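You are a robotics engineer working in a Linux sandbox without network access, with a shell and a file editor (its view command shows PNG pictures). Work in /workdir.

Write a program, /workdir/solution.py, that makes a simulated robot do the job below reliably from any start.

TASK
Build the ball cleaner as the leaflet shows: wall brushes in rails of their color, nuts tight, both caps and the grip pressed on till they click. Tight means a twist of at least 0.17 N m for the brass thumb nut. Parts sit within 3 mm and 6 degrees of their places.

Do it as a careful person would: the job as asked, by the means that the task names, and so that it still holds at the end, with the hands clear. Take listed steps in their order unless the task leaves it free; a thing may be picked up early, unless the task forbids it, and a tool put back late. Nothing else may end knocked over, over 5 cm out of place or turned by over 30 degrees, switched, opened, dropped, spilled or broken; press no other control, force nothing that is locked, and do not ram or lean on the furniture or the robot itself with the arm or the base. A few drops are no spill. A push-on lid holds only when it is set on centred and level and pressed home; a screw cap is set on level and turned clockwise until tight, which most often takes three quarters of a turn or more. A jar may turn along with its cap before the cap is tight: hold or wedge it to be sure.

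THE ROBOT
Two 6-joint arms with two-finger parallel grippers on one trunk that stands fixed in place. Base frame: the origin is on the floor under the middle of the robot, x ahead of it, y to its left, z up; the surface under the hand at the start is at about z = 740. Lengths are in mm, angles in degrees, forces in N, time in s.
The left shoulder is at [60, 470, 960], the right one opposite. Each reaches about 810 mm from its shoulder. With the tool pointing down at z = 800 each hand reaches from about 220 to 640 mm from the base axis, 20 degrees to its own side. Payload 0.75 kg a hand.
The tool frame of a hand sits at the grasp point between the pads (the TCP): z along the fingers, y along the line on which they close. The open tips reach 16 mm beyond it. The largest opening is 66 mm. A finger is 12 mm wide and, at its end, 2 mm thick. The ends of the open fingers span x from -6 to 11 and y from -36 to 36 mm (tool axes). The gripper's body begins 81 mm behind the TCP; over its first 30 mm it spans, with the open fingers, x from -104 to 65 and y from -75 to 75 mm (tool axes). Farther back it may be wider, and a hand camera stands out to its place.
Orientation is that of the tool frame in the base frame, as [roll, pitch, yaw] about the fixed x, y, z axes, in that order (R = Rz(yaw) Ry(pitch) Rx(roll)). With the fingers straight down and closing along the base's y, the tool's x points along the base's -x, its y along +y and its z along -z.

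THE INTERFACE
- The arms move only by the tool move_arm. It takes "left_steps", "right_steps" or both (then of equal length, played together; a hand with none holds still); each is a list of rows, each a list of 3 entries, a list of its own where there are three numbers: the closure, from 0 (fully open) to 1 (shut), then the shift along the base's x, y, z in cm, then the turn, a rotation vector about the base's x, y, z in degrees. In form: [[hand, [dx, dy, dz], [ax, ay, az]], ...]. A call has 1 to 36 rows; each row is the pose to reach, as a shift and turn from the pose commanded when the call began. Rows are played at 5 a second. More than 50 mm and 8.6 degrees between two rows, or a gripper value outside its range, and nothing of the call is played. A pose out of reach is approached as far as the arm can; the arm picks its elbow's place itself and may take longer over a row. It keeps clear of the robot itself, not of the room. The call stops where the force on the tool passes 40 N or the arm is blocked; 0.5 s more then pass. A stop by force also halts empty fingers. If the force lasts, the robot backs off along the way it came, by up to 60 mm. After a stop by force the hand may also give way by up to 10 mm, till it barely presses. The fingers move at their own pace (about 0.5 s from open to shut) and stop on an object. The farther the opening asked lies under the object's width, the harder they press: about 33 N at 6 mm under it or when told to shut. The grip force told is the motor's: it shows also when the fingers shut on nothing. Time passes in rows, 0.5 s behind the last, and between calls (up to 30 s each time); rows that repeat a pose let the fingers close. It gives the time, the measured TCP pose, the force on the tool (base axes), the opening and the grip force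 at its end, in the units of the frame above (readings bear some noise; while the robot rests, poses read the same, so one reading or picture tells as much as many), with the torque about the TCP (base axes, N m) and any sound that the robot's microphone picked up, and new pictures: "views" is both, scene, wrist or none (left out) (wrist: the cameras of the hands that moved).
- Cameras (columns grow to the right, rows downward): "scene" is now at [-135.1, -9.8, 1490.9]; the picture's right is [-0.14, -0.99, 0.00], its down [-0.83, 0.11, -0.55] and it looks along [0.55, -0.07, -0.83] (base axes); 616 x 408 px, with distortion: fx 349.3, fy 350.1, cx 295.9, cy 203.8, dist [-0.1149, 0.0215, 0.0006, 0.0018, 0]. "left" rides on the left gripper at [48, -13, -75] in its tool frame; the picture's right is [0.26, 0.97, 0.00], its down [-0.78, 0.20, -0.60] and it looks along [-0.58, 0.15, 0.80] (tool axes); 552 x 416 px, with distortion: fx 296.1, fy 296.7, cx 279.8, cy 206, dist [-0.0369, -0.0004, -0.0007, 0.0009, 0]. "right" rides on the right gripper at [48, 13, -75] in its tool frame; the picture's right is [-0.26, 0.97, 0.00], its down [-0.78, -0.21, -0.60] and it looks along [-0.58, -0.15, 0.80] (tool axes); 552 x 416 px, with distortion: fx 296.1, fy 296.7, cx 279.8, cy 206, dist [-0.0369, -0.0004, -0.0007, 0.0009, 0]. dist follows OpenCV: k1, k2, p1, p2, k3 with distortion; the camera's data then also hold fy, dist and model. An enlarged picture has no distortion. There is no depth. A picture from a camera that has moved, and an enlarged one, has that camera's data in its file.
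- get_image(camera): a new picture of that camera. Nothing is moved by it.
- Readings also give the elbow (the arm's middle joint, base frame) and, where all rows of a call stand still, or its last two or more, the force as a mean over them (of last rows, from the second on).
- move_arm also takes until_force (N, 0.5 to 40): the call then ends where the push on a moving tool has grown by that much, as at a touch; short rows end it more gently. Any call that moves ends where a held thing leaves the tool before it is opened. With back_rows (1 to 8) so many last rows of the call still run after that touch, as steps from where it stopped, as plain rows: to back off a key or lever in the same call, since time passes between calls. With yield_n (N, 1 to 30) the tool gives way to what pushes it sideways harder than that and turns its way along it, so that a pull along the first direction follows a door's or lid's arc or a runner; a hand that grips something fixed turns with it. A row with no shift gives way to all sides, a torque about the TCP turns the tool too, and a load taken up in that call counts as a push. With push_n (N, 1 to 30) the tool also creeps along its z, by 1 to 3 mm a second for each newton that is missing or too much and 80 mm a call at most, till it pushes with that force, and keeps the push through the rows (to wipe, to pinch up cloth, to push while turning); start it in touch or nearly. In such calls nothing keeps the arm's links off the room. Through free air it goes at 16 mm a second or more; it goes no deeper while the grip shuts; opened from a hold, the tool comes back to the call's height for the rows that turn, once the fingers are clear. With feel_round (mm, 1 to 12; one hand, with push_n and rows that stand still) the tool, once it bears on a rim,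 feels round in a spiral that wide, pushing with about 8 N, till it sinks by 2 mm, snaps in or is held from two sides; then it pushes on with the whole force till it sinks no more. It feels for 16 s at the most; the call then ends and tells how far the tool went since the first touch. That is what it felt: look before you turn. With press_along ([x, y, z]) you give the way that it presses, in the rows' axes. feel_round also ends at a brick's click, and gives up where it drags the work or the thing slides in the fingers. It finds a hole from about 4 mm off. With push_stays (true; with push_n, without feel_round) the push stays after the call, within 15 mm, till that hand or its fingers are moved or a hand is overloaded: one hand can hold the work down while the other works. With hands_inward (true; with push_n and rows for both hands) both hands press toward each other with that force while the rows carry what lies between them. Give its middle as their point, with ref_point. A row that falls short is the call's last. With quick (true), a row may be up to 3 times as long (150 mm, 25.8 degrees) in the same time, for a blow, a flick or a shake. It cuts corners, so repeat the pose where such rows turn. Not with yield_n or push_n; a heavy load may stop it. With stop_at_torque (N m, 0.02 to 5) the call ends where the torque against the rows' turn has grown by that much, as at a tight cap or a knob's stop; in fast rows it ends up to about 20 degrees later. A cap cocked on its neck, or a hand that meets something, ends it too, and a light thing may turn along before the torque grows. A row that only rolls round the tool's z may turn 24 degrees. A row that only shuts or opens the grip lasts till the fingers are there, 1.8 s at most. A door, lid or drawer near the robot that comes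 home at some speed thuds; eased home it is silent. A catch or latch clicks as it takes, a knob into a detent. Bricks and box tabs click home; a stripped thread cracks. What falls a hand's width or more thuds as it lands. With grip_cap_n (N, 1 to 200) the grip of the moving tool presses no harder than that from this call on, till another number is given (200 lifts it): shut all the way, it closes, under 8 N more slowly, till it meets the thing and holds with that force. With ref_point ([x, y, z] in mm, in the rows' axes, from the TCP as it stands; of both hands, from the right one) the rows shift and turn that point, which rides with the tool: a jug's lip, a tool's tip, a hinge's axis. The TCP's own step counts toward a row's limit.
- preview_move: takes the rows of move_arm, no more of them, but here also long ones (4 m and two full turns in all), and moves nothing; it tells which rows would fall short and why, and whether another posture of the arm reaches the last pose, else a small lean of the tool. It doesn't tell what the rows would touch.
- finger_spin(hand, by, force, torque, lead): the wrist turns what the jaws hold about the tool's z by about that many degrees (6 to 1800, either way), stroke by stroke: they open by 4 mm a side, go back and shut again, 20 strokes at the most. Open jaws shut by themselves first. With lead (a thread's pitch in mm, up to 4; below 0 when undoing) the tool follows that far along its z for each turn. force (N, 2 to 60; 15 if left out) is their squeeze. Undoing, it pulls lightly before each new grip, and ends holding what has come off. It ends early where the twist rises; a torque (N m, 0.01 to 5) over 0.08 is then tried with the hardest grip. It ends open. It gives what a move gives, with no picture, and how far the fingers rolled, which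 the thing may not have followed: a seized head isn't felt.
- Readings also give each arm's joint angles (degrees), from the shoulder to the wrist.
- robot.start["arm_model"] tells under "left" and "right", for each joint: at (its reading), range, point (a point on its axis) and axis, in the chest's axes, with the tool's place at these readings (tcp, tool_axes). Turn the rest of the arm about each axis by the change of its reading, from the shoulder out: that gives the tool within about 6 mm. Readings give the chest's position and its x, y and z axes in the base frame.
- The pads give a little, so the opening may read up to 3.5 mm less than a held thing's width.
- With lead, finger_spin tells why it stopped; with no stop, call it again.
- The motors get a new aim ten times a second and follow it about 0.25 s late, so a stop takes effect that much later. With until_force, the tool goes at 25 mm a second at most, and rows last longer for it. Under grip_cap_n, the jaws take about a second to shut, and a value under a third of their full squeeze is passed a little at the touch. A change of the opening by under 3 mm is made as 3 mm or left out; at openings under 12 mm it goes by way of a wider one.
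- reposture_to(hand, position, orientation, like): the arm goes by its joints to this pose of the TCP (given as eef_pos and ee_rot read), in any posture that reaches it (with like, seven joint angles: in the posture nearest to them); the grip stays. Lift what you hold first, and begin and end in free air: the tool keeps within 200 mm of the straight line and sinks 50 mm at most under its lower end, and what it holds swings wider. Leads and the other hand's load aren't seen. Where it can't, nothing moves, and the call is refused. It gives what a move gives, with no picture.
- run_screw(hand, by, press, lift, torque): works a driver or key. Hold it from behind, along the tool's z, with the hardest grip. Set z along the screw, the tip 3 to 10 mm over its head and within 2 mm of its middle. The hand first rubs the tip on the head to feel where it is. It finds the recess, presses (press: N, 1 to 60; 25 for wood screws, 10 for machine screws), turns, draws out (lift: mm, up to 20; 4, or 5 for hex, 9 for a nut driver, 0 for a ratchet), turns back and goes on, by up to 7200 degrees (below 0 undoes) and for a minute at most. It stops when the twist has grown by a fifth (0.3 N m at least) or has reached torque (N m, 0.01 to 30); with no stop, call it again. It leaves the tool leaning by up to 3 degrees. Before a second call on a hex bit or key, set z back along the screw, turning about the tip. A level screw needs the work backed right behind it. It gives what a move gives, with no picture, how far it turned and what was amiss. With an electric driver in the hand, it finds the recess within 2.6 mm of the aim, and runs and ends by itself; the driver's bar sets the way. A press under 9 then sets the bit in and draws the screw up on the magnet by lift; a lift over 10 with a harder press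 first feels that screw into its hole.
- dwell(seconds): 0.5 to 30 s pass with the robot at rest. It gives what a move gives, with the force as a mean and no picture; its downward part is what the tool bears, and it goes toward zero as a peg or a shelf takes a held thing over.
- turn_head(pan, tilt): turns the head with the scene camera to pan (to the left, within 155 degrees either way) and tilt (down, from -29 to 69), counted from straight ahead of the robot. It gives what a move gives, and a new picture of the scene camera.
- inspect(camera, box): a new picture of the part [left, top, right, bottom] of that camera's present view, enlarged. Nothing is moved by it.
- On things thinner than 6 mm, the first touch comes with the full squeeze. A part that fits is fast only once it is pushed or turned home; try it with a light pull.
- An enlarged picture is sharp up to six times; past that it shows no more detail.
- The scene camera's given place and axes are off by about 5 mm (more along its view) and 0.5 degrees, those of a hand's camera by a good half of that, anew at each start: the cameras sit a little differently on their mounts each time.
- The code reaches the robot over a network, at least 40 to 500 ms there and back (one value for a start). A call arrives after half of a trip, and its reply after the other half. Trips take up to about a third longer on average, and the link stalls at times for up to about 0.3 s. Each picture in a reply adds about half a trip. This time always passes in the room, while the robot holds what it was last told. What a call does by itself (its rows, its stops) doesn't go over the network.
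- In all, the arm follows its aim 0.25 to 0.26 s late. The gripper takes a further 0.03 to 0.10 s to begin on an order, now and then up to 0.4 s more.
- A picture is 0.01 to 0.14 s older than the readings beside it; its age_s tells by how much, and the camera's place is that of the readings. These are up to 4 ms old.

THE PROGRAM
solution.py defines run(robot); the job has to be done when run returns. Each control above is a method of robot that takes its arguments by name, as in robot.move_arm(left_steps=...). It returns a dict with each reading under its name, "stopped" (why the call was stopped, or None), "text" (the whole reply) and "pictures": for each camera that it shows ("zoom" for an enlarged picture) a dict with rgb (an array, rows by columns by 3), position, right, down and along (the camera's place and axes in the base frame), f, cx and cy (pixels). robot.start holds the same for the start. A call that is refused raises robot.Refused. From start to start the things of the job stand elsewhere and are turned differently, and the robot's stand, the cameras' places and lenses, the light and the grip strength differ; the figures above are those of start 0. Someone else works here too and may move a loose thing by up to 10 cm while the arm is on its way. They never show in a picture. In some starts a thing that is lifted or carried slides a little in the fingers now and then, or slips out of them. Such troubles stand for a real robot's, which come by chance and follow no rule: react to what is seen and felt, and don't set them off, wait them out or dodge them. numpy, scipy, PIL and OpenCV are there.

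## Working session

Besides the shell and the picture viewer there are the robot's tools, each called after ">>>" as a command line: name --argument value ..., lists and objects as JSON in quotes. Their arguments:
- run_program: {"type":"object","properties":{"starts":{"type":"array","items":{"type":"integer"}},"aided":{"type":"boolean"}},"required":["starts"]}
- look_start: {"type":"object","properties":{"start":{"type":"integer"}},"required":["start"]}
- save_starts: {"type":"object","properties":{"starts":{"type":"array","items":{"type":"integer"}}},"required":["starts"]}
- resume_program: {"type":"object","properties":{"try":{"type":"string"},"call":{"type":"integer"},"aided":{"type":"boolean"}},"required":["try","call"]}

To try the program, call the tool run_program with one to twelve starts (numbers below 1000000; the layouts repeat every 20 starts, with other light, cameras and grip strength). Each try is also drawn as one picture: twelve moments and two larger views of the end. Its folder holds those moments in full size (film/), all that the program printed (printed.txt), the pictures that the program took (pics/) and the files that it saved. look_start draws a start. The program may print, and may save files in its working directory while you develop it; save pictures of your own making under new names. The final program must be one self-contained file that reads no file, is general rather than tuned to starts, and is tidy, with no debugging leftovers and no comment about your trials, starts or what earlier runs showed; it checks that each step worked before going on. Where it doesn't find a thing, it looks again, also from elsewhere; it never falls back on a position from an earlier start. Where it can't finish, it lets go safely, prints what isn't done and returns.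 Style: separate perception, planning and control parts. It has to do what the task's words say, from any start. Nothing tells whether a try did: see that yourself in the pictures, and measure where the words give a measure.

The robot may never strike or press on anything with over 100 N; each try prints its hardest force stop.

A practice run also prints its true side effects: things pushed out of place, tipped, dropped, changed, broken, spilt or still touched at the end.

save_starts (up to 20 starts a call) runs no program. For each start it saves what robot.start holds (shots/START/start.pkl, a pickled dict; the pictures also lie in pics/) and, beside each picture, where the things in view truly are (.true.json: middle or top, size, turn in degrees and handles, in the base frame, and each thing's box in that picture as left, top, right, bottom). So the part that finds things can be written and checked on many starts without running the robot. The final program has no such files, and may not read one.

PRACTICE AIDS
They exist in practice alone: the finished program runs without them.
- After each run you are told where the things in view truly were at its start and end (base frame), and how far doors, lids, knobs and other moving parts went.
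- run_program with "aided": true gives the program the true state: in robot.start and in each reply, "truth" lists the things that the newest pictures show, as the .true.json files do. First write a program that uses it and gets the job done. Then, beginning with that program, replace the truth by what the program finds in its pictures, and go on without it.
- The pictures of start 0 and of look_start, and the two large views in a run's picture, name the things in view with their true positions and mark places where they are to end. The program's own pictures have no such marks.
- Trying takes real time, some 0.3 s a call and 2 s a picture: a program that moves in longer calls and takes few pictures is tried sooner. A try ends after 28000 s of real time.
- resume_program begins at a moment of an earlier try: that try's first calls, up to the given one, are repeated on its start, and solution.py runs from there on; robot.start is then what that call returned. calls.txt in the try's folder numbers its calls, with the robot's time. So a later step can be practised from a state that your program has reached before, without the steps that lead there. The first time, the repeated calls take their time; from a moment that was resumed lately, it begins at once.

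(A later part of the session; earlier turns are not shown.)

```bash
cd /workdir && cat src/b_parts.py
```

```text
# =============================================================================
# The kit: shapes of the parts, their seats in the leaflet, and the robot's hand
# =============================================================================

STUDS = [polar(88, angle) for angle in (0, 110, -110)]
RAILS = {45: "blue", -45: "red", -135: "blue", 135: "red"}
PORT = (-46, 0)
CRANK_PIN = (0, -62.5)
FLOOR, RAIL_TOP, RIM, POST_TOP, STUD_TOP = 16, 64, 78, 53, 103


# Each colour beside the table's: its tint, how far that may be off, and its least and most brightness.
Colour = namedtuple("Colour", "tint slack dark bright")
COLOURS = {
    "wood": Colour((1.17, 1.03, 0.81), 0.13, 0.55, 1.2), "cream": Colour((1.05, 1.02, 0.94), 0.09, 1.0, 1.5),
    "black": Colour((1.03, 1.0, 0.97), 0.35, 0.0, 0.4), "grey": Colour((1.05, 1.0, 0.95), 0.18, 0.15, 0.9),
    "steel": Colour((1.04, 1.0, 0.96), 0.17, 0.45, 0.85), "brass": Colour((1.5, 1.12, 0.37), 0.22, 0.3, 0.8),
    "yellow": Colour((1.43, 1.17, 0.4), 0.3, 0.1, 0.6), "orange": Colour((1.73, 0.92, 0.35), 0.25, 0.25, 0.8),
    "red": Colour((1.9, 0.62, 0.48), 0.33, 0.08, 0.7), "blue": Colour((0.52, 0.88, 1.6), 0.42, 0.08, 0.75),
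    "teal": Colour((0.47, 1.28, 1.25), 0.27, 0.2, 0.85), "green": Colour((0.66, 1.45, 0.89), 0.18, 0.3, 0.65),
    "dark green": Colour((0.74, 1.31, 0.95), 0.3, 0.05, 0.5),
}


def tub_shapes():
    shapes = [rounded([(x, y, 19.5) for x in (-75.5, 75.5) for y in (-75.5, 75.5)], 0, 8, "dark green"),
              Round(74.5, 8, 72.5, "dark green"), Round(79, 72.5, RIM, "dark green"), Round(70, FLOOR, RIM),
              Round(4, FLOOR, POST_TOP, "steel")]
    for at in STUDS:
        shapes += [Round(11, 8, RIM, "dark green", at), Round(3, RIM, STUD_TOP - 1, "steel", at)]
    heights = (FLOOR, RAIL_TOP)
    for angle, colour in RAILS.items():
        shapes += [block((56.5, 69.5), (-24.5, 24.5), heights, colour, angle),
                   block((59.75, 66.25), (-20.25, 20.25), heights, None, angle),
                   block((55, 60), (-16, 16), heights, None, angle)]
    return shapes


def ears(colour):
    return [shape for at in STUDS for shape in (Round(11, 0, 5, colour, at), Round(3.9, 0, 5, None, at))]


def wall_brush(colour, bristles):
    return [block((-3, 3), (-20, 20), (0, 60), colour),
            block((-13, -3), (-12, 12), (4, 48), bristles, edges=False)]


def rotor_shapes():
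    paddles = [block((0, 44), (-1.75, 1.75), (1, 28), "orange", angle) for angle in (60, 180, -60)]
    return paddles + [Round(10.5, 0, 30, "orange"), Round(6, 30, 69, "steel"),
                      block((-4.25, 4.25), (-4.25, 4.25), (69, 79.5), "steel"), Round(3, 79.5, 87.5, "steel")]


# `period` is the turn after which a thing looks the same again: 0 for a round one.
# `share` is the least share of its outline that shows as edges in a picture.
Kind = namedtuple("Kind", "period share model")
KINDS = {
    "board": Kind(180, 0.38, Model([block((-140, 140), (-160, 160), (0, 9), "wood")], 6, 1.5)),
    "tub": Kind(360, 0.42, Model(tub_shapes(), 3, 1)),
    "floor brush": Kind(0, 0.48, Model([Round(47, 0, 2.5, "black"), Round(45, 2.5, 13, "yellow", edges=False),
                                        Round(11.5, 2.5, 24, "black"), Round(4.4, 0, 24)])),
    "red wall brush": Kind(360, 0.48, Model(wall_brush("red", "black"))),
    "blue wall brush": Kind(360, 0.48, Model(wall_brush("blue", "grey"))),
    "rotor": Kind(360, 0.48, Model(rotor_shapes())),
    "seal ring": Kind(360, 0.48, Model([Round(79.5, 0, 5, "black"), Round(70.3, 0, 5)] + ears("black"), 3)),
    "lid": Kind(360, 0.4, Model([Round(79, 0, 5, "cream"), Round(10.2, 0, 5), Round(25, 5, 17, "cream", PORT),
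                                 Round(22, 0, 17, None, PORT)] + ears("cream"), 3)),
    "nut": Kind(0, 0.56, Model([Round(6.75, 0, 7, "brass"), Round(12.4, 7, 17, "brass"), Round(3.7, 0, 14)], 2)),
    "port cap": Kind(0, 0.58, Model([Round(29, 0, 11.5, "green"), Round(27, 11.5, 13, "green", edges=False),
                                     Round(25.5, 0, 9)])),
    "bushing": Kind(0, 0.6, Model([Round(9.5, 0, 6.5, "teal"), Round(14.9, 6.5, 19, "teal"), Round(6.4, 0, 19)], 2)),
    "crank": Kind(360, 0.47, Model([rounded([(0, 0, 12), (*CRANK_PIN, 9)], 0, 10, "steel"),
                                    block((-4.6, 4.6), (-4.6, 4.6), (0, 10)), Round(4, 10, 34, "steel", CRANK_PIN)], 2)),
    "shaft cap": Kind(0, 0.6, Model([Round(10.3, 0, 12.5, "black"), Round(5, 12.5, 15.5, "black", edges=False)], 2)),
    "grip": Kind(0, 0.56, Model([Round(10.8, 0, 31, "red"), Round(12.4, 31, 37, "red"),
                                 Round(6, 37, 40, "red", edges=False), Round(4.5, 0, 26)], 2)),
}
KIT = ["board", "board", "tub", "lid", "seal ring", "floor brush", "rotor", *["red wall brush", "blue wall brush"] * 2,
       "port cap", "crank", "grip", "bushing", "nut", "nut", "nut", "shaft cap"]
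ON_PEGS = {"seal ring": 12, "lid": 12}
# The ways in which a fallen part comes to rest: toward which side it tips, and how far.
TIPS = {
    "red wall brush": [(0, 90), (180, 90)], "blue wall brush": [(0, 90), (180, 90)],
    "rotor": [(0, 108), (120, 108), (-120, 108)], "crank": [(0, 90), (180, 90)], "grip": [(0, 87)],
    "nut": [(0, 51), (0, 90), (0, 180)], "bushing": [(0, 50), (0, 90), (0, 180)],
    "port cap": [(0, 90), (0, 180)], "shaft cap": [(0, 90), (0, 180)],
}


def rests(name):
    """The poses in which a part can lie, each over the middle of its patch of ground."""
    poses = []
    for side, angle in [(0, 0)] * ("wall brush" not in name) + TIPS.get(name, []):
        rotation = turn((*polar(angle, side + 90), 0))
        points = KINDS[name].model.points @ rotation.T
        poses.append(pose(-np.r_[(points.min(0) + points.max(0))[:2] / 2, points[:, 2].min()], rotation))
    return poses


def finger(side):
    """The blade and the root of one finger, from the middle of its pad."""
    def mirrored(points):
        return [(x, side * y, z) for x, y, z in points]

    blade = [(x, y, 17.7) for x in (-2.2, 8.8) for y in (0, 3)]
    blade += [(x, y, -41.3) for x, y in ((21.3, 0), (-21.7, 3), (21.3, 26), (-21.7, 26))]
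    lines = (((7.9, 0.3, 16.7), (-1.5, 0.3, 16.7)), ((7.9, 1.5, 16.7), (16.9, 16.9, -24.3)),
             ((-1.5, 0, 16.7), (-15.6, 3.8, -24.3)))
    root = [(x, y, z) for y in (3, 36)
            for x, z in ((19, -35), (27, -41), (32, -54), (32, -79), (-28, -79), (-20, -39))]
    return Wedge(mirrored(blade), [mirrored(line) for line in lines]), Wedge(mirrored(root))


FINGERS = {side: finger(side) for side in (-1, 1)}


def fingers(width):
    return [(lump, pose((0, side * width / 2, 0))) for side in (-1, 1) for lump in FINGERS[side]]


def box(xs, ys, zs):
    return Wedge([(x, y, z) for x in xs for y in ys for z in zs])


PALM = [box((-104, 65), (-40, 40), (-81, -150)), box((-35, 35), (-75, 75), (-75, -125)),
        box((-40, 40), (-40, 40), (-125, -235)), box((35, 70), (-35, 35), (-62, -90))]
TRUNK = box((-300, 142), (-650, 650), (870, 902))
DOWN = pose(rotation=np.diag([-1.0, 1.0, -1.0]))
PINCH = np.array([3.0, 0.0, 11.0])
TIP = 6.7
OPEN = 66.0


def hand_pose(spot, yaw=0.0, lean=0.0):
    """The tool's pose with the fingers' pinch at a spot; it leans toward its camera."""
    return upright(*spot, yaw) @ pose(rotation=turn((0, -lean, 0))) @ DOWN @ pose(-PINCH)
```

```bash
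cd /workdir && cat src/c_vision.py
```

```text
# =============================================================================
# Perception: fitting the models to pictures
# =============================================================================

Fit = namedtuple("Fit", "pose cov share count")


class Picture:
    """One picture with its lens, the camera's pose as read, and its edges."""

    def __init__(self, data):
        self.rgb = np.asarray(data["rgb"])
        self.focal = np.array([data["f"], data.get("fy") or data["f"]])
        self.centre = np.array([data["cx"], data["cy"]])
        self.dist = np.zeros(5) if data.get("dist") is None else np.asarray(data["dist"], float)
        axes = np.column_stack([data["right"], data["down"], data["along"]])
        self.read = pose(data["position"], Rotation.from_matrix(axes).as_matrix())
        self.size = np.array(self.rgb.shape[1::-1])
        self.smooth = cv2.GaussianBlur(self.rgb.astype(np.float32), (0, 0), 0.7)
        tones = 40 * np.log(self.smooth + 40)
        slopes = [cv2.Sobel(tones, cv2.CV_32F, *axis, scale=0.125) for axis in ((1, 0), (0, 1))]
        self.tensor = [(slopes[a] * slopes[b]).sum(2) for a, b in ((0, 0), (0, 1), (1, 1))]
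        self.grain = max(0.25, float(np.sqrt(np.percentile((self.tensor[0] + self.tensor[2])[::3, ::3], 50))))
        self._likeness = {}

    def project(self, points):
        x, y = (points[:, :2] / np.maximum(points[:, 2:], 1)).T
        k1, k2, p1, p2, _ = self.dist
        r2 = np.minimum(x * x + y * y, 3.0)
        gain = 1 + r2 * (k1 + r2 * k2)
        bent = np.c_[x * gain + 2 * p1 * x * y + p2 * (r2 + 2 * x * x),
                     y * gain + 2 * p2 * x * y + p1 * (r2 + 2 * y * y)]
        return bent * self.focal + self.centre

    def shows(self, points, margin=3):
        pixels = self.project(points)
        return (points[:, 2] > 20) & np.all((pixels > margin) & (pixels < self.size - 1 - margin), axis=1)

    @cached_property
    def gaps(self):
        """For eight edge directions, each pixel's distance from the nearest such edge."""
        xx, xy, yy = (cv2.GaussianBlur(part, (0, 0), 0.8) for part in self.tensor)
        strength = np.sqrt(np.hypot(xx - yy, 2 * xy))
        angle = 0.5 * np.arctan2(2 * xy, xx - yy)
        slopes = [(100 * strength * f(angle)).astype(np.int16) for f in (np.cos, np.sin)]
        limit = 100 * (0.5 + 1.5 * self.grain)
        edges = cv2.Canny(*slopes, 0.7 * limit, limit, L2gradient=True) > 0
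        marks = [edges & (np.abs(wrap(np.degrees(angle) - 22.5 * k, 180)) < 20) for k in range(8)]
        return np.stack([cv2.distanceTransform((~mark).astype(np.uint8), cv2.DIST_L2, 3) for mark in marks])

    def indices(self, points):
        """Rows and columns of the pixels in which points of any array shape lie."""
        pixels = np.clip(self.project(points.reshape(-1, 3)) + 0.5, 0, self.size - 1).astype(int)
        return pixels[:, 1].reshape(points.shape[:-1]), pixels[:, 0].reshape(points.shape[:-1])

    def likeness(self, name, white):
        """How much each pixel looks like a colour, from 0 to 1."""
        if name not in self._likeness:
            colour, balanced = COLOURS[name], (self.smooth + 1) / white.astype(np.float32)
            brightness = balanced.mean(2)
            off = np.square(balanced / brightness[..., None] - np.float32(colour.tint)).sum(2) / colour.slack ** 2
            beyond = (brightness - np.clip(brightness, colour.dark, colour.bright)) / 0.07
            self._likeness[name] = np.exp(-off ** 2 - beyond ** 2)
        return self._likeness[name]

    def colour_share(self, points, colours, white):
        """How well points, along the last axis of an array, show their colours."""
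        rows, columns = self.indices(points)
        return np.mean([self.likeness(name, white)[rows[..., i], columns[..., i]]
                        for i, name in enumerate(colours)], axis=0)

    def edges_across(self, pixels, normals, reach):
        """Offsets and weights of the five strongest edges on a line across each pixel."""
        steps = np.arange(-reach - 2, reach + 3, dtype=np.float32)
        tones = 0
        for side in (-1.5, 0, 1.5):
            origins = pixels + side * normals[:, ::-1] * (1, -1)
            xs, ys = ((origins[:, k, None] + normals[:, k, None] * steps).astype(np.float32) for k in (0, 1))
            tones = tones + cv2.remap(self.smooth, xs, ys, cv2.INTER_LINEAR, borderMode=cv2.BORDER_REPLICATE)
        tones = tones * 40 / (tones.mean(1, keepdims=True) + 120)
        slope = np.linalg.norm(tones[:, 2:] - tones[:, :-2], axis=2) / 2
        before, here, after = slope[:, :-2], slope[:, 1:-1], slope[:, 2:]
        peaks = np.where((here > before) & (here >= after), here, 0)
        offsets = steps[2:-2] + 0.5 * (before - after) / np.minimum(before - 2 * here + after, -1e-6)
        best = np.argsort(-peaks, axis=1)[:, :5]
        peaks = np.maximum(np.take_along_axis(peaks, best, 1) - self.grain, 0) ** 2
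        weights = peaks / (peaks + (0.4 + self.grain) ** 2) * (peaks / (peaks[:, :1] + 1e-9)) ** 0.15
        return np.where(peaks > 0, np.take_along_axis(offsets, best, 1), 99), weights


class Outline:
    """The edge points of a rigid group of models that a camera sees.

    `members` are (model, pose in the group) and `blockers` are (model, pose in the camera's frame).
    """

    def __init__(self, picture, members, placed, blockers=(), limit=700):
        self.picture = picture
        eye = inverse(placed)[:3, 3]
        found = []
        for model, where in members:
            points, tangents, beside = model.edges(apply(inverse(where), eye))
            found.append((apply(where, points), tangents @ where[:3, :3].T, apply(where, beside)))
        points, tangents, beside = (np.vstack(column) for column in zip(*found))
        seen = np.flatnonzero(picture.shows(apply(placed, points)))
        seen = seen[thinned(len(seen), 2 * limit)]
        hiding = [member for member in members if isinstance(member[0], Model)]
        for model, where in hiding + [(model, inverse(placed) @ at) for model, at in blockers]:
            if len(seen):
                local = inverse(where)
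                seen = seen[~model.hides(apply(local, beside[seen]), apply(local, eye))]
        seen = seen[thinned(len(seen), limit)]
        self.points, self.tangents = points[seen], tangents[seen]

    def __len__(self):
        return len(self.points)

    def view(self, placed):
        """Pixels, edge normals, and the pixels' motion for each unit of twist."""
        spots = apply(placed, self.points)
        pixels = self.picture.project(spots)
        by_shift = np.stack([self.picture.project(spots + 0.01 * axis) - pixels
                             for axis in placed[:3, :3].T], axis=2) / 0.01
        by_turn = np.radians(np.cross(self.points[:, None], by_shift))
        runs = np.einsum("nij,nj->ni", by_shift, self.tangents)
        normals = runs[:, ::-1] * (1, -1) / (np.linalg.norm(runs, axis=1, keepdims=True) + 1e-9)
        return pixels, normals, np.concatenate([by_shift, by_turn], axis=2)


def thinned(count, limit):
    """Indices of at most `limit` of `count` things, spread over all of them."""
    return np.sort(np.random.default_rng(0).permutation(count)[:limit])


def sector(normals):
    return np.round(np.degrees(np.arctan2(normals[:, 1], normals[:, 0])) / 22.5).astype(int) % 8


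def sweep(picture, white, model, rest, turns, spots, step):
    """Tries a resting model at many spots and turns of its ground, all in the camera's frame.

    Returns the likely poses of the ground, the best first.
    """
    middle, tried = spots.mean(0), []
    slack = 1.5 + step * picture.focal[0] / middle[2]
    for rotation in turns:
        ground = pose(middle, rotation)
        points, colours = model.surface(inverse(ground @ rest)[:3, 3], 40)
        points = apply(rest, points) @ rotation.T
        rough = picture.colour_share(spots[:, None] + points[:8], colours[:8], white)
        likely = spots[np.argsort(-rough)[:max(60, len(spots) // 12)]]
        outline = Outline(picture, [(model, rest)], ground, limit=90)
        if len(outline):
            pixels = picture.indices(likely[:, None] + outline.points @ rotation.T)
            gaps = picture.gaps[(sector(outline.view(ground)[1]), *pixels)]
            scores = picture.colour_share(likely[:, None] + points, colours, white) \
                + np.maximum(1 - gaps / slack, 0).mean(1)
            tried += [(scores[i], pose(likely[i], rotation)) for i in np.argsort(-scores)[:30]]
    return [ground for score, ground in sorted(tried, key=lambda entry: -entry[0]) if score > 0.6]


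def colour_fit(picture, white, model, placed):
    """How well a model's colours show on it, and how well just beside it, where they should not."""
    eye = inverse(placed)[:3, 3]
    points, colours = model.surface(eye, 240)
    steps = np.cross(points - eye, np.random.default_rng(0).standard_normal(points.shape))
    beside = points + 6 * steps / np.linalg.norm(steps, axis=1, keepdims=True)
    free = np.flatnonzero(~model.trace(np.tile(eye, (len(points), 1)), 2 * beside - eye).any(1))
    return (picture.colour_share(apply(placed, points), colours, white),
            picture.colour_share(apply(placed, beside[free]), [colours[i] for i in free], white) if len(free) else 0)


def search(outline, placed, cov, keep=4):
    """Draws poses from the prior and returns the few whose edges lie nearest to the picture's."""
    picture, random = outline.picture, np.random.default_rng(0)
    pixels, normals, motion = (part[thinned(len(outline), 200)] for part in outline.view(placed))
    root = np.linalg.cholesky(cov)
    motion = (motion @ root).astype(np.float32)
    scatter = np.sqrt(np.square(motion).sum((1, 2)).mean())
    direction = sector(normals)

    def cost(draws, slack):
        spots = pixels[:, :, None] + motion @ draws.T.astype(np.float32) + 0.5
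        xs, ys = (np.clip(spots[:, k].astype(int), 0, picture.size[k] - 1) for k in (0, 1))
        gaps = np.minimum(picture.gaps[direction[:, None], ys, xs] / slack, 1)
        return gaps.mean(0) + 0.004 * np.square(draws).sum(1)

    def distinct(draws, costs, count, apart):
        order = np.argsort(costs)[:400]
        draws, shifts = draws[order], motion[::10] @ draws[order].T
        free, chosen = np.ones(len(draws), bool), []
        while free.any() and len(chosen) < count:
            chosen.append(np.argmax(free))
            free &= np.sqrt(np.square(shifts - shifts[..., chosen[-1], None]).sum(1).mean(0)) > apart
        return draws[chosen]

    draws = 1.3 * random.standard_normal((2500, 6))
    draws[0] = 0
    slack = max(3.0, 0.35 * scatter)
    seeds = distinct(draws, cost(draws, slack), 10, 0.7 * slack)
    stiffness = np.einsum("nij,nik->jk", motion, motion) / len(motion)
    while True:
        step = np.linalg.cholesky(np.linalg.inv(stiffness / (0.3 * slack) ** 2 + 4 * np.eye(6)))
        slack = max(2.5, 0.75 * slack)
        draws = seeds[:, None] + random.standard_normal((len(seeds), 80, 6)) @ step.T
        draws[:, 0] = seeds
        costs = cost(draws.reshape(-1, 6), slack).reshape(len(seeds), -1)
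        seeds = draws[np.arange(len(seeds)), costs.argmin(1)]
        if slack == 2.5:
            return [root @ seed for seed in distinct(seeds, costs.min(1), keep, 2.0)]


def refine(outline, prior, cov, twist, windows=(2.5, 1.8, 1.2, 0.9)):
    """Pulls the outline onto the nearest edges; returns the twist, its information and the support."""
    stiffness = np.linalg.inv(cov)
    for window in windows:
        pixels, normals, motion = outline.view(prior @ twist_pose(twist))
        offsets, strengths = outline.picture.edges_across(pixels, normals, int(3 * window) + 1)
        rows = np.einsum("ni,nij->nj", normals, motion)
        worth = min(1.0, 60 / len(outline)) / 0.6 ** 2
        change = np.zeros(6)
        for _ in range(4):
            nearness = strengths * np.exp(-0.5 * np.square((offsets - (rows @ change)[:, None]) / window))
            weights = worth * nearness / (nearness.sum(1, keepdims=True) + 0.15)
            information = rows.T @ (rows * weights.sum(1, keepdims=True))
            pull = rows.T @ (weights * offsets).sum(1)
            change = np.linalg.solve(information + stiffness, pull - stiffness @ twist)
        twist = twist + change
    return twist, information, float(nearness.max(1).mean())


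def fit(picture, members, prior, cov, blockers=()):
    """The pose of a group of models in the camera's frame, from a prior with its covariance.

    The result's share tells how much of the outline lies on edges of the picture.
    """
    outline = Outline(picture, members, prior, blockers)
    if len(outline) < 12:
        return Fit(prior, cov, 0.0, len(outline))
    stiffness = np.linalg.inv(cov)
    tries = [refine(outline, prior, cov, seed) for seed in [np.zeros(6)] + search(outline, prior, cov)]
    twist = max(tries, key=lambda found: found[2] - 0.004 * found[0] @ stiffness @ found[0])[0]
    outline = Outline(picture, members, prior @ twist_pose(twist), blockers)
    if len(outline) < 12:
        return Fit(prior, cov, 0.0, len(outline))
    twist, information, share = refine(outline, prior, cov, twist, (1.8, 1.2, 0.9, 0.9))
    return Fit(prior @ twist_pose(twist), np.linalg.inv(information + stiffness), share, len(outline))
```

```bash
cd /workdir && cat src/d_belief.py
```

```text
# =============================================================================
# Perception: what is believed about all poses, with their errors
# =============================================================================


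class Belief:
    """One Kalman filter over the errors of the arms, the cameras and the things."""

    def __init__(self):
        self.cov = np.zeros((0, 0))
        self.owners = []

    def add(self, owner, cov):
        slot = slice(len(self.cov), len(self.cov) + len(cov))
        self.cov = block_diag(self.cov, cov)
        self.owners.append(owner)
        return slot

    def redefine(self, slot, rows, cov=0):
        """Makes some errors a mix of the present ones, plus new noise."""
        change = np.eye(len(self.cov))
        change[slot] = rows
        self.cov = change @ self.cov @ change.T
        self.cov[slot, slot] += cov

    def learn(self, rows, before, shift, after):
        """Takes in that a mix of errors with covariance `before` is `shift`, with covariance `after`."""
        gain = self.cov @ rows.T @ np.linalg.inv(before)
        self.cov -= gain @ (before - after) @ gain.T
        self.cov = (self.cov + self.cov.T) / 2
        change = gain @ shift
        for owner in self.owners:
            owner.correct(change[owner.slot])


class Frame:
    """A frame that rides on another one; the belief holds the error of its pose there."""

    def __init__(self, belief, parent, local, cov):
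        self.belief, self.parent, self.local = belief, parent, local
        self.slot = belief.add(self, cov)

    @property
    def pose(self):
        return self.parent.pose @ self.local if self.parent else self.local

    def rows(self):
        """How the belief's errors move this frame, in its own axes."""
        rows = np.zeros((6, len(self.belief.cov)))
        rows[:, self.slot] = np.eye(6)
        return rows + adjoint(inverse(self.local)) @ self.parent.rows() if self.parent else rows

    def correct(self, change):
        self.local = self.local @ twist_pose(change)

    def seen_from(self, other):
        """Its pose in another frame, and how the belief's errors change that."""
        local = inverse(other.pose) @ self.pose
        return local, self.rows() - adjoint(inverse(local)) @ other.rows()

    def ride_on(self, parent):
        self.local, rows = self.seen_from(parent)
        self.parent = parent
        self.belief.redefine(self.slot, rows)

    def put(self, parent, local, cov):
        """Forgets what was known of it."""
        self.parent, self.local = parent, local
        self.belief.redefine(self.slot, 0, cov)

    def loosen(self, cov):
        self.belief.cov[self.slot, self.slot] += cov

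    def constrain(self, mixes, shifts, sigmas):
        """Takes in that some mixes of its own twist have the given values, within `sigmas`."""
        rows = np.zeros((len(mixes), len(self.belief.cov)))
        rows[:, self.slot] = mixes
        before = rows @ self.belief.cov @ rows.T + spread(*sigmas)
        self.belief.learn(rows, before, np.asarray(shifts, float), 0 * before)


class Thing(Frame):
    """A part, a board or the tub; it has no parent as long as it is not found.

    `doubt` is the covariance of how it may shift unnoticed, `grasp` tells how it was last held,
    and `fast` whether it is screwed or pressed on.
    """

    def __init__(self, belief, name):
        super().__init__(belief, None, np.eye(4), np.eye(6))
        self.name = name
        self.period, self.share, self.model = KINDS[name]
        self.doubt, self.grasp, self.fast = None, None, False

    @property
    def root(self):
        """The lowest thing of the stack that it stands in."""
        return self.parent.root if isinstance(self.parent, Thing) else self

    @property
    def corners(self):
        box = np.array(np.meshgrid(*zip(self.model.low, self.model.high))).reshape(3, -1).T
        return apply(self.pose, box)

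    @property
    def top(self):
        return apply(self.pose, self.model.points)[:, 2].max()

    def lose(self):
        """Takes it to be missing; its pose then tells where it was last."""
        self.put(None, self.pose, np.eye(6))
        self.fast = False

    def rides_on(self, frame):
        return self.parent is frame or isinstance(self.parent, Thing) and self.parent.rides_on(frame)


class Chain:
    """The kinematics of one arm, as the robot gives them."""

    JOINTS = [0, 1, 3, 4, 5, 6]

    def __init__(self, model, chest):
        self.rest, self.limits = (np.array(model[key])[self.JOINTS] for key in ("at", "range"))
        self.points = apply(chest, np.array(model["point"])[self.JOINTS])
        self.axes = np.array(model["axis"])[self.JOINTS] @ chest[:3, :3].T
        self.axes /= np.linalg.norm(self.axes, axis=1, keepdims=True)
        tool_axes = Rotation.from_matrix(np.transpose(model["tool_axes"])).as_matrix()
        self.tool = chest @ pose(model["tcp"], tool_axes)

    def links(self, joints):
        """The tool's pose, and a point on each joint's axis with its direction."""
        moved, points, axes = np.eye(4), [], []
        for point, axis, angle in zip(self.points, self.axes, joints - self.rest):
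            points.append(apply(moved, point))
            axes.append(moved[:3, :3] @ axis)
            rotation = turn(axis * angle)
            moved = moved @ pose(point - rotation @ point, rotation)
        return moved @ self.tool, np.array(points), np.array(axes)

    def forward(self, joints):
        """The tool's pose, and its twist in its own axes for a degree of each joint."""
        tool, points, axes = self.links(joints)
        shifts = np.radians(np.cross(axes, tool[:3, 3] - points))
        return tool, np.hstack([shifts @ tool[:3, :3], axes @ tool[:3, :3]]).T

    def levers(self, joints):
        """The lever with which the hand's weight turns each joint."""
        tool, points, axes = self.links(joints)
        return -np.cross(axes, apply(tool, (0, 0, -110)) - points)[:, 2]

    def guess(self, goal):
        """An elbow-up posture from which to solve for a pose."""
        def bearing(tool):
            away = apply(tool, (0, 0, -200)) - self.points[0]
            return np.degrees(np.arctan2(away[1], away[0]))

        swing = self.rest[0] + wrap(bearing(goal) - bearing(self.tool)) * self.axes[0, 2]
        joints = np.array([swing, 35, 90, 0, 55, 0])
        tool, motion = self.forward(joints)
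        joints[5] = yaw_of(inverse(tool) @ goal) * motion[5, 5]
        return joints

    def solve(self, goal, joints):
        """Joint angles near `joints` that give this pose, or None."""
        joints, worth = np.array(joints, float), np.array([1, 1, 1, 3, 3, 3.0])
        for _ in range(40):
            tool, motion = self.forward(joints)
            miss, motion = worth * pose_twist(inverse(tool) @ goal), worth[:, None] * motion
            if np.abs(miss).max() < 0.01:
                return joints
            step = np.linalg.solve(motion.T @ motion + 0.01 * np.eye(6), motion.T @ miss)
            joints += step * min(1, 25 / np.abs(step).max())
            joints[2] = max(joints[2], self.limits[2, 0])
        return None


class Linkage:
    """Where an arm's wrist truly is: its joint readings with errors that are learnt from pictures.

    Each joint has a fixed offset, a sag under its load, and a rest that drifts as the arm moves.
    """

    OFFSET = np.array([1.5, 1.5, 1.5, 2.5, 2.5, 2.5])
    SAG = np.array([0.01, 1.0, 1.0, 1.5, 1.5, 0.01])
    DRIFT = np.array([0.15, 0.15, 0.2, 0.35, 0.35, 0.35])

    def __init__(self, belief, chain, joints):
        self.belief, self.chain, self.joints = belief, chain, joints
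        self.errors = np.zeros((3, 6))
        self.slot = belief.add(self, spread(*self.OFFSET, *self.SAG, *self.DRIFT))
        self._pose = None

    def shares(self, joints):
        """How much of each kind of error each joint shows in this posture."""
        return np.array([np.ones(6), self.chain.levers(joints) / (400, 400, 300, 100, 100, 100), np.ones(6)])

    def true_joints(self, joints):
        return joints + (self.errors * self.shares(joints)).sum(0)

    @property
    def pose(self):
        if self._pose is None:
            self._pose = self.chain.links(self.true_joints(self.joints))[0]
        return self._pose

    def rows(self):
        motion = self.chain.forward(self.true_joints(self.joints))[1]
        rows = np.zeros((6, len(self.belief.cov)))
        rows[:, self.slot] = np.hstack([motion * share for share in self.shares(self.joints)])
        return rows

    def correct(self, change):
        self.errors += change.reshape(3, 6)
        self._pose = None

    def read(self, joints):
        kept = np.exp(-np.linalg.norm(joints - self.joints) / 60)
        drift = slice(self.slot.stop - 6, self.slot.stop)
        self.belief.redefine(drift, kept * np.eye(len(self.belief.cov))[drift],
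                             (1 - kept ** 2) * spread(*self.DRIFT))
        self.errors[2] *= kept
        self.joints, self._pose = joints, None

    def solve(self, goal, guess):
        """The readings at which the wrist truly has this pose, or None."""
        true = self.chain.solve(goal, self.true_joints(guess))
        if true is None:
            return None
        joints = true
        for _ in range(2):
            joints = joints + true - self.true_joints(joints)
        return joints
```

```bash
cd /workdir && cat src/e_scene.py
```

```text
# =============================================================================
# Perception: finding and following the things in pictures
# =============================================================================

Shot = namedtuple("Shot", "picture camera")
Area = namedtuple("Area", "middle half")
TABLE_HEIGHT = 740.0
TABLE = Area((500, 0), (250, 560))
TILES = [Area((x, y), (165, 210)) for x in (310, 610) for y in (0, 390, -390)]
GOOD_SCORE, FINGERS_SHARE, ENOUGH_POINTS = 0.98, 0.6, 25


def standing(shift, yaw):
    """Covariance of a thing that stands flat."""
    return spread(shift, shift, 0.15, 0.08, 0.08, yaw)


def grid(area, step):
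    """Spots that cover an area."""
    axes = [np.arange(centre - reach, centre + reach + step / 2, step) for centre, reach in zip(*area)]
    return np.array(np.meshgrid(*axes)).reshape(2, -1).T


def on_table(area, step):
    return np.insert(grid(area, step), 2, TABLE_HEIGHT, axis=1)


def table_colour(shot):
    """The colour that the bare table has in a picture, beside which all others are judged."""
    spots = apply(inverse(shot.camera.pose), on_table(TABLE, 12))
    samples = shot.picture.smooth[shot.picture.indices(spots[shot.picture.shows(spots)])]
    blueness = samples[:, 2] / samples.sum(1)
    pale = samples.sum(1) > 0.8 * np.median(samples.sum(1))
    return np.median(samples[pale & (blueness >= np.percentile(blueness[pale], 65))], axis=0)


class Scene:
    """The things on the table and the three cameras that see them."""

    def __init__(self, body, belief):
        self.body, self.belief = body, belief
        self.table = Frame(belief, None, upright(z=TABLE_HEIGHT), spread(0.01, 0.01, 2, 0.01, 0.01, 0.01))
        self.neck = Frame(belief, None, np.eye(4), np.eye(6))
        self.head = Frame(belief, self.neck, np.eye(4), spread(5, 5, 8, 0.5, 0.5, 0.5))
        self.kit = [Thing(belief, name) for name in KIT]
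        self.tub = self.kit[KIT.index("tub")]
        self.overview, self.white = None, None

    @property
    def things(self):
        return [thing for thing in self.kit if thing.root.parent]

    @property
    def missing(self):
        return [thing for thing in self.kit if not thing.parent]

    def named(self, name):
        return [thing for thing in self.things if thing.name == name]

    def turn_head(self, pan, tilt):
        self.overview = Picture(self.body.call("turn_head", pan=pan, tilt=tilt)["pictures"]["scene"])
        self.neck.put(None, self.overview.read, spread(1, 1, 1, 0.15, 0.15, 0.15))
        self.white = table_colour(Shot(self.overview, self.head))

    def hand_shot(self, arm):
        reply = self.body.call("get_image", camera=arm.side)
        return Shot(Picture(reply["pictures"][arm.side]), arm.camera)

    def zoom(self, points, margin=15):
        """An enlarged scene picture that shows some points."""
        spots = apply(inverse(self.head.pose), points)
        pixels, size = self.overview.project(spots), self.overview.size
        half = np.ptp(pixels, axis=0) / 2 + margin * self.overview.focal / spots[:, 2].mean()
        half = size / 2 * np.clip(np.max(2 * half / size), 1 / 7, 1)
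        middle = np.clip((pixels.min(0) + pixels.max(0)) / 2, half, size - half)
        box = np.r_[middle - half, middle + half].round().astype(int).tolist()
        return Shot(Picture(self.body.call("inspect", camera="scene", box=box)["pictures"]["zoom"]), self.head)

    def blockers(self, shot, seen=()):
        """All that can hide the things `seen`, in the camera's frame."""
        lumps = [(thing.model, thing.pose) for thing in self.things if thing not in seen and thing.name != "board"]
        for arm in self.body.arms:
            lumps += [(lump, arm.tool.pose @ at) for lump, at in fingers(arm.width)]
            lumps += [] if shot.camera is arm.camera else arm.lumps()
        to_camera = inverse(shot.camera.pose)
        return [(lump, to_camera @ at) for lump, at in lumps + [(TRUNK, np.eye(4))]]

    def match(self, shot, frame, members, blockers, least, doubt=None):
        """Fits models that ride on a frame to a picture; learns from a fit with the `least` share and returns it.

        Where the frame fits clearly better once `doubt` is allowed for, it is taken to have shifted.
        """
        prior, rows = frame.seen_from(shot.camera)
        points = np.vstack([apply(at, model.points) for model, at in members])
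        sight = np.r_[(points.min(0) + points.max(0)) / 2 - inverse(prior)[:3, 3], 0, 0, 0]
        sight *= 0.001 + 0.15 / np.linalg.norm(np.ptp(points, axis=0))
        cov = rows @ self.belief.cov @ rows.T + spread(0.1, 0.1, 0.1, 0.1, 0.1, 0.1) + np.outer(sight, sight)
        found = fit(shot.picture, members, prior, cov, blockers)
        if doubt is not None and found.share < 0.8 and found.count >= ENOUGH_POINTS:
            shifted = fit(shot.picture, members, prior, cov + doubt, blockers)
            if shifted.share > max(found.share + 0.08, least + 0.04) and shifted.count >= ENOUGH_POINTS:
                frame.loosen(doubt)
                found, cov = shifted, cov + doubt
        if found.share >= least:
            self.belief.learn(rows, cov, pose_twist(inverse(prior) @ found.pose), found.cov)
        return found

    def measure(self, shot, thing, doubt=None):
        """Measures a thing, and the tub or a board with what stands firmly on it.

        Tells whether it is there, or None if it is hidden.
        """
        group = [thing] + [other for other in self.things
                           if other.parent is thing and thing.parent is self.table and other.name != "rotor"]
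        members = [(member.model, inverse(thing.pose) @ member.pose) for member in group]
        found = self.match(shot, thing, members, self.blockers(shot, group), thing.share,
                           thing.doubt if doubt is None else doubt)
        return True if found.share >= thing.share else False if found.count >= ENOUGH_POINTS else None

    def calibrate(self, arm, picture):
        """Finds how a hand's camera sits, from its view of its own fingers."""
        found = self.match(Shot(picture, arm.camera), arm.tool, fingers(arm.width), (), FINGERS_SHARE)
        return found.share >= FINGERS_SHARE

    def support(self, spots):
        """What lies under each spot, as an index into the table and the boards, and its height."""
        index, heights = np.zeros(len(spots), int), np.full(len(spots), self.table.pose[2, 3])
        for i, board in enumerate(self.named("board")):
            local = apply(inverse(board.pose), np.c_[spots, heights])[:, :2]
            over = np.all(np.abs(local) < board.model.high[:2], axis=1)
            index[over], heights[over] = i + 1, board.pose[2, 3] + board.model.high[2]
        return index, heights

    def explained(self, shot, points):
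        """Tells for points in the camera's frame whether a known thing lies on their line of sight."""
        met = np.zeros(len(points), bool)
        for thing in self.things:
            if thing.name != "board":
                local = inverse(thing.pose) @ shot.camera.pose
                met |= thing.model.trace(np.tile(local[:3, 3], (len(points), 1)), apply(local, 2 * points)).any(1)
        return met

    def candidates(self, shot, thing, area):
        """Poses in an area at which a picture shows a thing like this one, each with its score."""
        picture, to_camera, model = shot.picture, inverse(shot.camera.pose), thing.model
        white = self.white if shot.camera is self.head else table_colour(shot)
        size = np.linalg.norm(model.high - model.low)
        step = max(3.0, size / 45)
        spots = grid(area, step)
        for twin in self.named(thing.name):
            spots = spots[np.linalg.norm(spots - twin.pose[:2, 3], axis=1) > 0.9 * min((model.high - model.low)[:2])]
        heights = self.table.pose[2, 3] if thing.name in ("board", "tub") else self.support(spots)[1]
        spots = apply(to_camera, np.c_[spots, np.zeros(len(spots)) + heights + ON_PEGS.get(thing.name, 0)])
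        spots = spots[picture.shows(spots)]
        if not len(spots):
            return []
        yaw_step = max(6.0, np.degrees(3 * step / size))
        turns = [to_camera[:3, :3] @ turn((0, 0, yaw)) for yaw in np.arange(0, thing.period or 1, yaw_step)]
        cov = spread(step, step, 4 if thing.name in ON_PEGS else 0.3, 0.3, 0.3, 0.6 * yaw_step if thing.period else 0.01)
        blockers = self.blockers(shot, self.things)
        seeds, found = [], []
        for placed in sweep(picture, white, model, turns, spots, step):
            twists = [pose_twist(inverse(seed) @ placed) for seed in seeds]
            if any(np.linalg.norm(twist[:3]) < size / 4 and abs(twist[5]) < 25 for twist in twists):
                continue
            points = apply(placed, model.surface(inverse(placed)[:3, 3], 60)[0])
            if thing.name != "board" and self.explained(shot, points).mean() > 0.6:
                continue
            seeds.append(placed)
            result = fit(picture, [(model, np.eye(4))], placed, cov, blockers)
            result = fit(picture, [(model, np.eye(4))], result.pose, cov, blockers)
            inside, beside = colour_fit(picture, white, model, result.pose)
            score = result.share + 0.6 * inside - 0.5 * beside
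            if inside > 0.5 and result.share > thing.share and (score > GOOD_SCORE or thing.name in ("board", "tub")):
                found.append((score, shot.camera.pose @ result.pose, shot))
            if len(seeds) == 6:
                break
        return found

    def rest(self, thing, found):
        """Takes a thing to stand where it was found, on the table or on a board."""
        index = 0 if thing.name in ("board", "tub") else self.support(found[None, :2, 3])[0][0]
        parent = ([self.table] + self.named("board"))[index]
        local = inverse(parent.pose) @ found
        height = parent.model.high[2] if index else 0
        cov = standing(12, 4 if thing.period else 0.01)
        if thing.name in ON_PEGS:
            height, cov = max(height, local[2, 3]), cov + spread(0, 0, 4, 0.3, 0.3, 0)
        thing.put(parent, upright(*local[:2, 3], height, yaw_of(local) if thing.period else 0), cov)
        thing.doubt = standing(4, 3 if thing.period else 0.01)

    def comb(self, views, things):
        """Looks for some missing things in some views, each a shot with the area to search in it."""
        in_vain = set()
        for thing in things:
            found = [entry for shot, area in views if thing.name not in in_vain
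                     for entry in self.candidates(shot, thing, area)]
            if found:
                _, placed, shot = max(found, key=lambda entry: entry[0])
                self.rest(thing, placed)
                self.measure(shot, thing)
            else:
                in_vain.add(thing.name)

    def review(self, base, suspects=()):
        """Takes a close look at the tub or a board; what is gone from there is then missing."""
        shot = self.zoom(np.vstack([base.corners, base.corners + 50 * UP]), 5)
        if not self.measure(shot, base) and base is self.tub:
            shot = self.zoom(base.corners, 110)
            if not self.measure(shot, base, standing(45, 12)):
                base.parent = None
        for thing in self.things:
            if thing.parent is base and base is not self.tub or thing in suspects and thing.rides_on(base):
                there = self.measure(shot, thing)
                if there is False or there is None and thing in suspects:
                    thing.parent = None
        return shot

    def survey(self, suspects=()):
        """Checks from the head where the things are, and looks for those that are missing."""
        self.comb([(Shot(self.overview, self.head), TABLE)],
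                  [thing for thing in self.kit if thing.name in ("board", "tub") and not thing.parent])
        for tub in self.named("tub"):
            self.review(tub, suspects)
        views = [(self.review(board, suspects), Area(board.pose[:2, 3], np.ptp(board.corners, axis=0)[:2] / 2))
                 for board in self.named("board")]
        self.comb(views, self.missing)
        for thing in suspects:
            if thing.parent is self.table and not self.measure(self.zoom(thing.corners, 60), thing):
                thing.parent = None
        if self.missing:
            self.comb([(self.zoom(on_table(tile, 30), 25), tile) for tile in TILES], self.missing)
```

```bash
cd /workdir && cat src/ea_plan.py
```

```text
# =============================================================================
# Planning: where each part goes, and how it is held on the way
# =============================================================================


class Halt(Exception):
    """Something cannot be done; the text says what."""


class Mishap(Halt):
    """Something did not go as expected, and is worth another try."""


def lifted(goal, height):
    return pose((0, 0, height)) @ goal


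class Grasp(namedtuple("Grasp", "spot yaw lean width flat")):
    """How a part is held, in its own frame; `flat` faces also fix its turn in the fingers."""

    @property
    def frame(self):
        return upright(*self.spot, self.yaw)

    @property
    def tool(self):
        return hand_pose(self.spot, self.yaw, self.lean)

    @property
    def opening(self):
        return min(OPEN, self.width + 18)


class Place(namedtuple("Place", "base seat entry leave")):
    """A seat on a base; a part meets it at the height `entry`, and is brought down to `leave`."""

    @property
    def pose(self):
        return self.base.pose @ self.seat

    def height_of(self, part):
        return (inverse(self.pose) @ part.pose)[2, 3]

    def tool_for(self, part, height, aside=(0, 0)):
        """The tool's pose that holds a part at a height over the seat."""
        return self.pose @ pose((*aside, height)) @ inverse(part.local)


def grasps(spots, width, flat=False, leans=(0, 10, 18, 26, 34, 42), best=0):
    """Grasps with their costs, from spots given as (spot, yaw, cost)."""
    return [(cost + abs(lean - best) / 10, Grasp(spot, yaw, lean, width, flat))
            for spot, yaw, cost in spots for lean in leans]


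def all_round(height):
    return [((0, 0, height), yaw, 0) for yaw in range(0, 360, 20)]


BRUSH_GRASPS = grasps([((-1, 0, 55), 0, 0), ((1, 0, 55), 180, 3)], 40, True, (-20, -10, 0, 10, 18, 26, 34, 42), 18)
GRASPS = {
    "floor brush": grasps(all_round(20), 23),
    "red wall brush": BRUSH_GRASPS,
    "blue wall brush": BRUSH_GRASPS,
    "rotor": grasps(all_round(60), 12),
    "seal ring": grasps([((*polar(75, ear + side * 24), height), ear + side * 114, cost)
                         for ear in (0, 110, -110) for side in (-1, 1) for height, cost in ((3, 0), (7, 4))], 9, True),
    "lid": grasps([((*PORT, 13), yaw, cost) for yaw, cost in ((30, 0), (-30, 0), (0, 1), (150, 2), (-150, 2))], 49),
    "nut": grasps(all_round(11), 25),
    "port cap": grasps(all_round(9), 58),
    "bushing": grasps(all_round(15), 30),
    "crank": grasps([((0, -16, 9), -90, 0), ((0, -16, 9), 90, 3)], 22.5, True),
    "shaft cap": grasps(all_round(9), 20.6),
    "grip": grasps(all_round(22), 21.6),
}
# The wrist turns a nut about the tool's own axis.
SPINS = grasps([((*polar(-PINCH[0], yaw), 11), yaw, 0) for yaw in range(0, 360, 20)], 25, leans=(0,))
TUB_BY_WALL = grasps([((-74.5, 0, 68), yaw, cost) for yaw, cost in ((-90, 0), (90, 0.5))], 9, True, (15, 26, 34))
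TUB_BY_POST = grasps([((0, 0, 44), yaw, 0) for yaw in (-90, 90)], 8, leans=(0, 10, 18))


def pokes(part):
    """Ways to set shut fingertips on the top of a part."""
    return grasps(all_round(part.model.high[2] + TIP), 0, leans=(0, 10))


# A step sets a part on one of some seats of its base, and leaves it "loose", "pressed" or "screwed".
Step = namedtuple("Step", "part base seats entry leave finish")
LEAFLET = [
    Step("floor brush", "tub", [upright(z=FLOOR)], POST_TOP - FLOOR, 0, "loose"),
    *[Step(f"{colour} wall brush", "tub", [upright(*polar(62.75, angle), FLOOR, angle)
                                           for angle in RAILS if RAILS[angle] == colour], RAIL_TOP - FLOOR, 18, "loose")
      for colour in ("red", "blue", "red", "blue")],
    Step("rotor", "tub", [upright(z=40)], POST_TOP - 40, 0, "loose"),
    Step("seal ring", "tub", [upright(z=RIM)], STUD_TOP - RIM, 6, "loose"),
    Step("lid", "tub", [upright(z=RIM + 5)], STUD_TOP - RIM - 5, 1, "loose"),
    *[Step("nut", "tub", [upright(*at, RIM + 10) for at in STUDS], STUD_TOP - RIM - 10, 9, "screwed")] * 3,
    Step("port cap", "lid", [upright(*PORT, 9)], 8, 1, "pressed"),
    Step("bushing", "lid", [upright(z=-1.5)], 46.5, 0, "loose"),
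    Step("crank", "rotor", [upright(z=69)], 18.5, 0, "loose"),
    Step("shaft cap", "rotor", [upright(z=81)], 6.5, 1, "pressed"),
    Step("grip", "crank", [upright(*CRANK_PIN, 10)], 25, 8, "pressed"),
]
# Here both hands reach all of the tub from straight above.
WORKPLACE = upright(292, -35, 0, 6)
BARE_TABLE = Area((370, 0), (120, 360))


class Planner:
    """Chooses the arm, the grasp and the seat, within reach and clear of all things."""

    def __init__(self, arms, scene):
        self.arms, self.scene = arms, scene

    def clear(self, tool, opening, but):
        """Tells whether the hand at a pose is free of the table, the boards and all things but one."""
        lumps = [(lump, tool @ at) for lump, at in fingers(opening)] + [(lump, tool) for lump in PALM]
        corners = np.vstack([apply(at, lump.vertices) for lump, at in lumps])
        if np.any(corners[:, 2] < self.scene.support(corners[:, :2])[1] - 1):
            return False
        points = np.vstack([np.zeros((0, 3))] + [apply(thing.pose, thing.model.points) for thing in self.scene.things
                                                 if thing is not but and thing.name != "board"])
        points = points[np.linalg.norm(points - tool[:3, 3], axis=1) < 180]
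        return not any(lump.meets(apply(inverse(at), points), 1.5) for lump, at in lumps)

    def workable(self, arm, tool, rise, opening, but):
        """Tells whether an arm can come straight down to a pose from some height."""
        if max(arm.stretch(tool), arm.stretch(lifted(tool, rise))) > arm.REACH - 6:
            return False
        postures = [arm.posture(lifted(tool, height)) for height in (0, rise)]
        return all(joints is not None and abs(joints[5]) < 165 for joints in postures) \
            and self.clear(tool, opening, but)

    def awkwardness(self, arm, tool):
        """A cost for turning the wrist far and for reaching far."""
        away = tool[:3, 3] - arm.shoulder
        twist = wrap(yaw_of(tool @ DOWN) - np.degrees(np.arctan2(away[1], away[0])))
        return (twist / 130) ** 2 + (arm.stretch(tool) / 600) ** 4

    def holds(self, thing, where, choices, arms=None):
        """Yields the workable ones of some grasps on a thing at a pose as (cost, arm, grasp), best first."""
        ranked = [(cost + self.awkwardness(arm, where @ grasp.tool), arm, grasp) for arm in arms or self.arms
                  for cost, grasp in choices if arm.stretch(where @ grasp.tool) < arm.REACH]
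        for cost, arm, grasp in sorted(ranked, key=lambda entry: entry[0]):
            if self.workable(arm, where @ grasp.tool, 50, grasp.opening, thing):
                yield cost, arm, grasp

    def hold(self, thing, choices, arms=None):
        """The best arm and grasp for a thing where it stands."""
        for _, arm, grasp in self.holds(thing, thing.pose, choices, arms):
            return arm, grasp
        raise Halt(f"no hand can reach the {thing.name}")

    def delivery(self, arm, part, grasp, places, limit=np.inf):
        """The cost and the best of some places for a part that is held in some way, or None."""
        turns = [0] if part.period else range(0, 360, 20)
        places = [place._replace(seat=place.seat @ upright(yaw=yaw)) for place in places for yaw in turns]
        ranked = [(self.awkwardness(arm, place.pose @ grasp.tool), place) for place in places]
        for cost, place in sorted(ranked, key=lambda entry: entry[0]):
            tool = lifted(place.pose @ grasp.tool, place.leave)
            if cost < limit and self.workable(arm, tool, place.entry + 22 - place.leave, grasp.width + 8, part):
                return cost, place
        return None

    def carry(self, part, where, choices, places):
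        """The best arm and grasp to take a part from a pose to one of some places, or None."""
        best, least = None, np.inf
        for cost, arm, grasp in self.holds(part, where, choices):
            if cost >= least:
                break
            found = self.delivery(arm, part, grasp, places, least - cost)
            if found:
                best, least = (arm, grasp), cost + found[0]
        return best

    def seats(self, part, step):
        """The places of a step that no other part has taken."""
        base = self.scene.named(step.base)[0]
        taken = [twin.local[:2, 3] for twin in self.scene.named(part.name) if twin.parent is base and twin is not part]
        return [Place(base, seat, step.entry, step.leave) for seat in step.seats
                if all(np.linalg.norm(seat[:2, 3] - spot) > 15 for spot in taken)]

    def stops(self, part):
        """Places on the bare table with room for a part and a hand, the nearest first."""
        spots = grid(BARE_TABLE, 30)
        size = np.abs(np.r_[part.model.low[:2], part.model.high[:2]]).max()
        for thing in self.scene.things:
            if thing is not part:
                local = apply(inverse(thing.pose), np.insert(spots, 2, thing.pose[2, 3], axis=1))[:, :2]
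                outside = np.maximum(np.maximum(thing.model.low[:2] - local, local - thing.model.high[:2]), 0)
                spots = spots[np.linalg.norm(outside, axis=1) > size + (20 if thing.name == "board" else 45)]
        return [Place(self.scene.table, upright(*spot, 0, yaw), 0, 0)
                for spot in sorted(spots, key=lambda spot: np.linalg.norm(spot - part.pose[:2, 3]))
                for yaw in (range(0, 360, 90) if part.period else [0])]

    def last_grasps(self, step):
        return SPINS if step.finish == "screwed" else GRASPS[step.part]

    def stages(self, part, step):
        """Yields the stops from which a part can be carried to its seat."""
        for stop in self.stops(part) if "wall brush" not in part.name else ():
            if self.carry(part, stop.pose, self.last_grasps(step), self.seats(part, step)):
                yield stop

    def pick(self, part, step):
        """The arm and the grasp that take a part to its seat, or else to a stop on the way there."""
        direct = self.carry(part, part.pose, self.last_grasps(step), self.seats(part, step))
        if direct:
            return direct
        for stop in self.stages(part, step):
            first = self.carry(part, part.pose, GRASPS[part.name], [stop])
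            if first:
                return first
        raise Halt(f"no hand can bring the {part.name} to its seat")

    def first_of(self, arm, part, places):
        """The first of some places to which an arm can bring the part that it holds."""
        for place in places:
            found = self.delivery(arm, part, part.grasp, [place])
            if found:
                return found[1]
        raise Halt(f"there is no place for the {part.name} within reach")

    def place(self, arm, part, step):
        """Where to bring a held part: to its seat if this grasp will do, else to a stop."""
        fit = any(part.grasp is grasp for _, grasp in self.last_grasps(step))
        found = fit and self.delivery(arm, part, part.grasp, self.seats(part, step))
        return found[1] if found else self.first_of(arm, part, self.stages(part, step))

    def sits(self, part, step):
        """Tells whether a part is in a seat of a step, or as deep in it as it goes before it is made fast."""
        for place in self.seats(part, step):
            off = inverse(place.seat) @ part.local
            highest = 0 if part.fast or step.finish == "loose" else step.leave + 2
            if part.parent is place.base and np.linalg.norm(off[:2, 3]) < 2.7 and -4 < off[2, 3] < highest + 2.7 \
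                    and tilt_of(off) < 12 and (not part.period or abs(yaw_of(off)) < 5.5):
                return True
        return False
```

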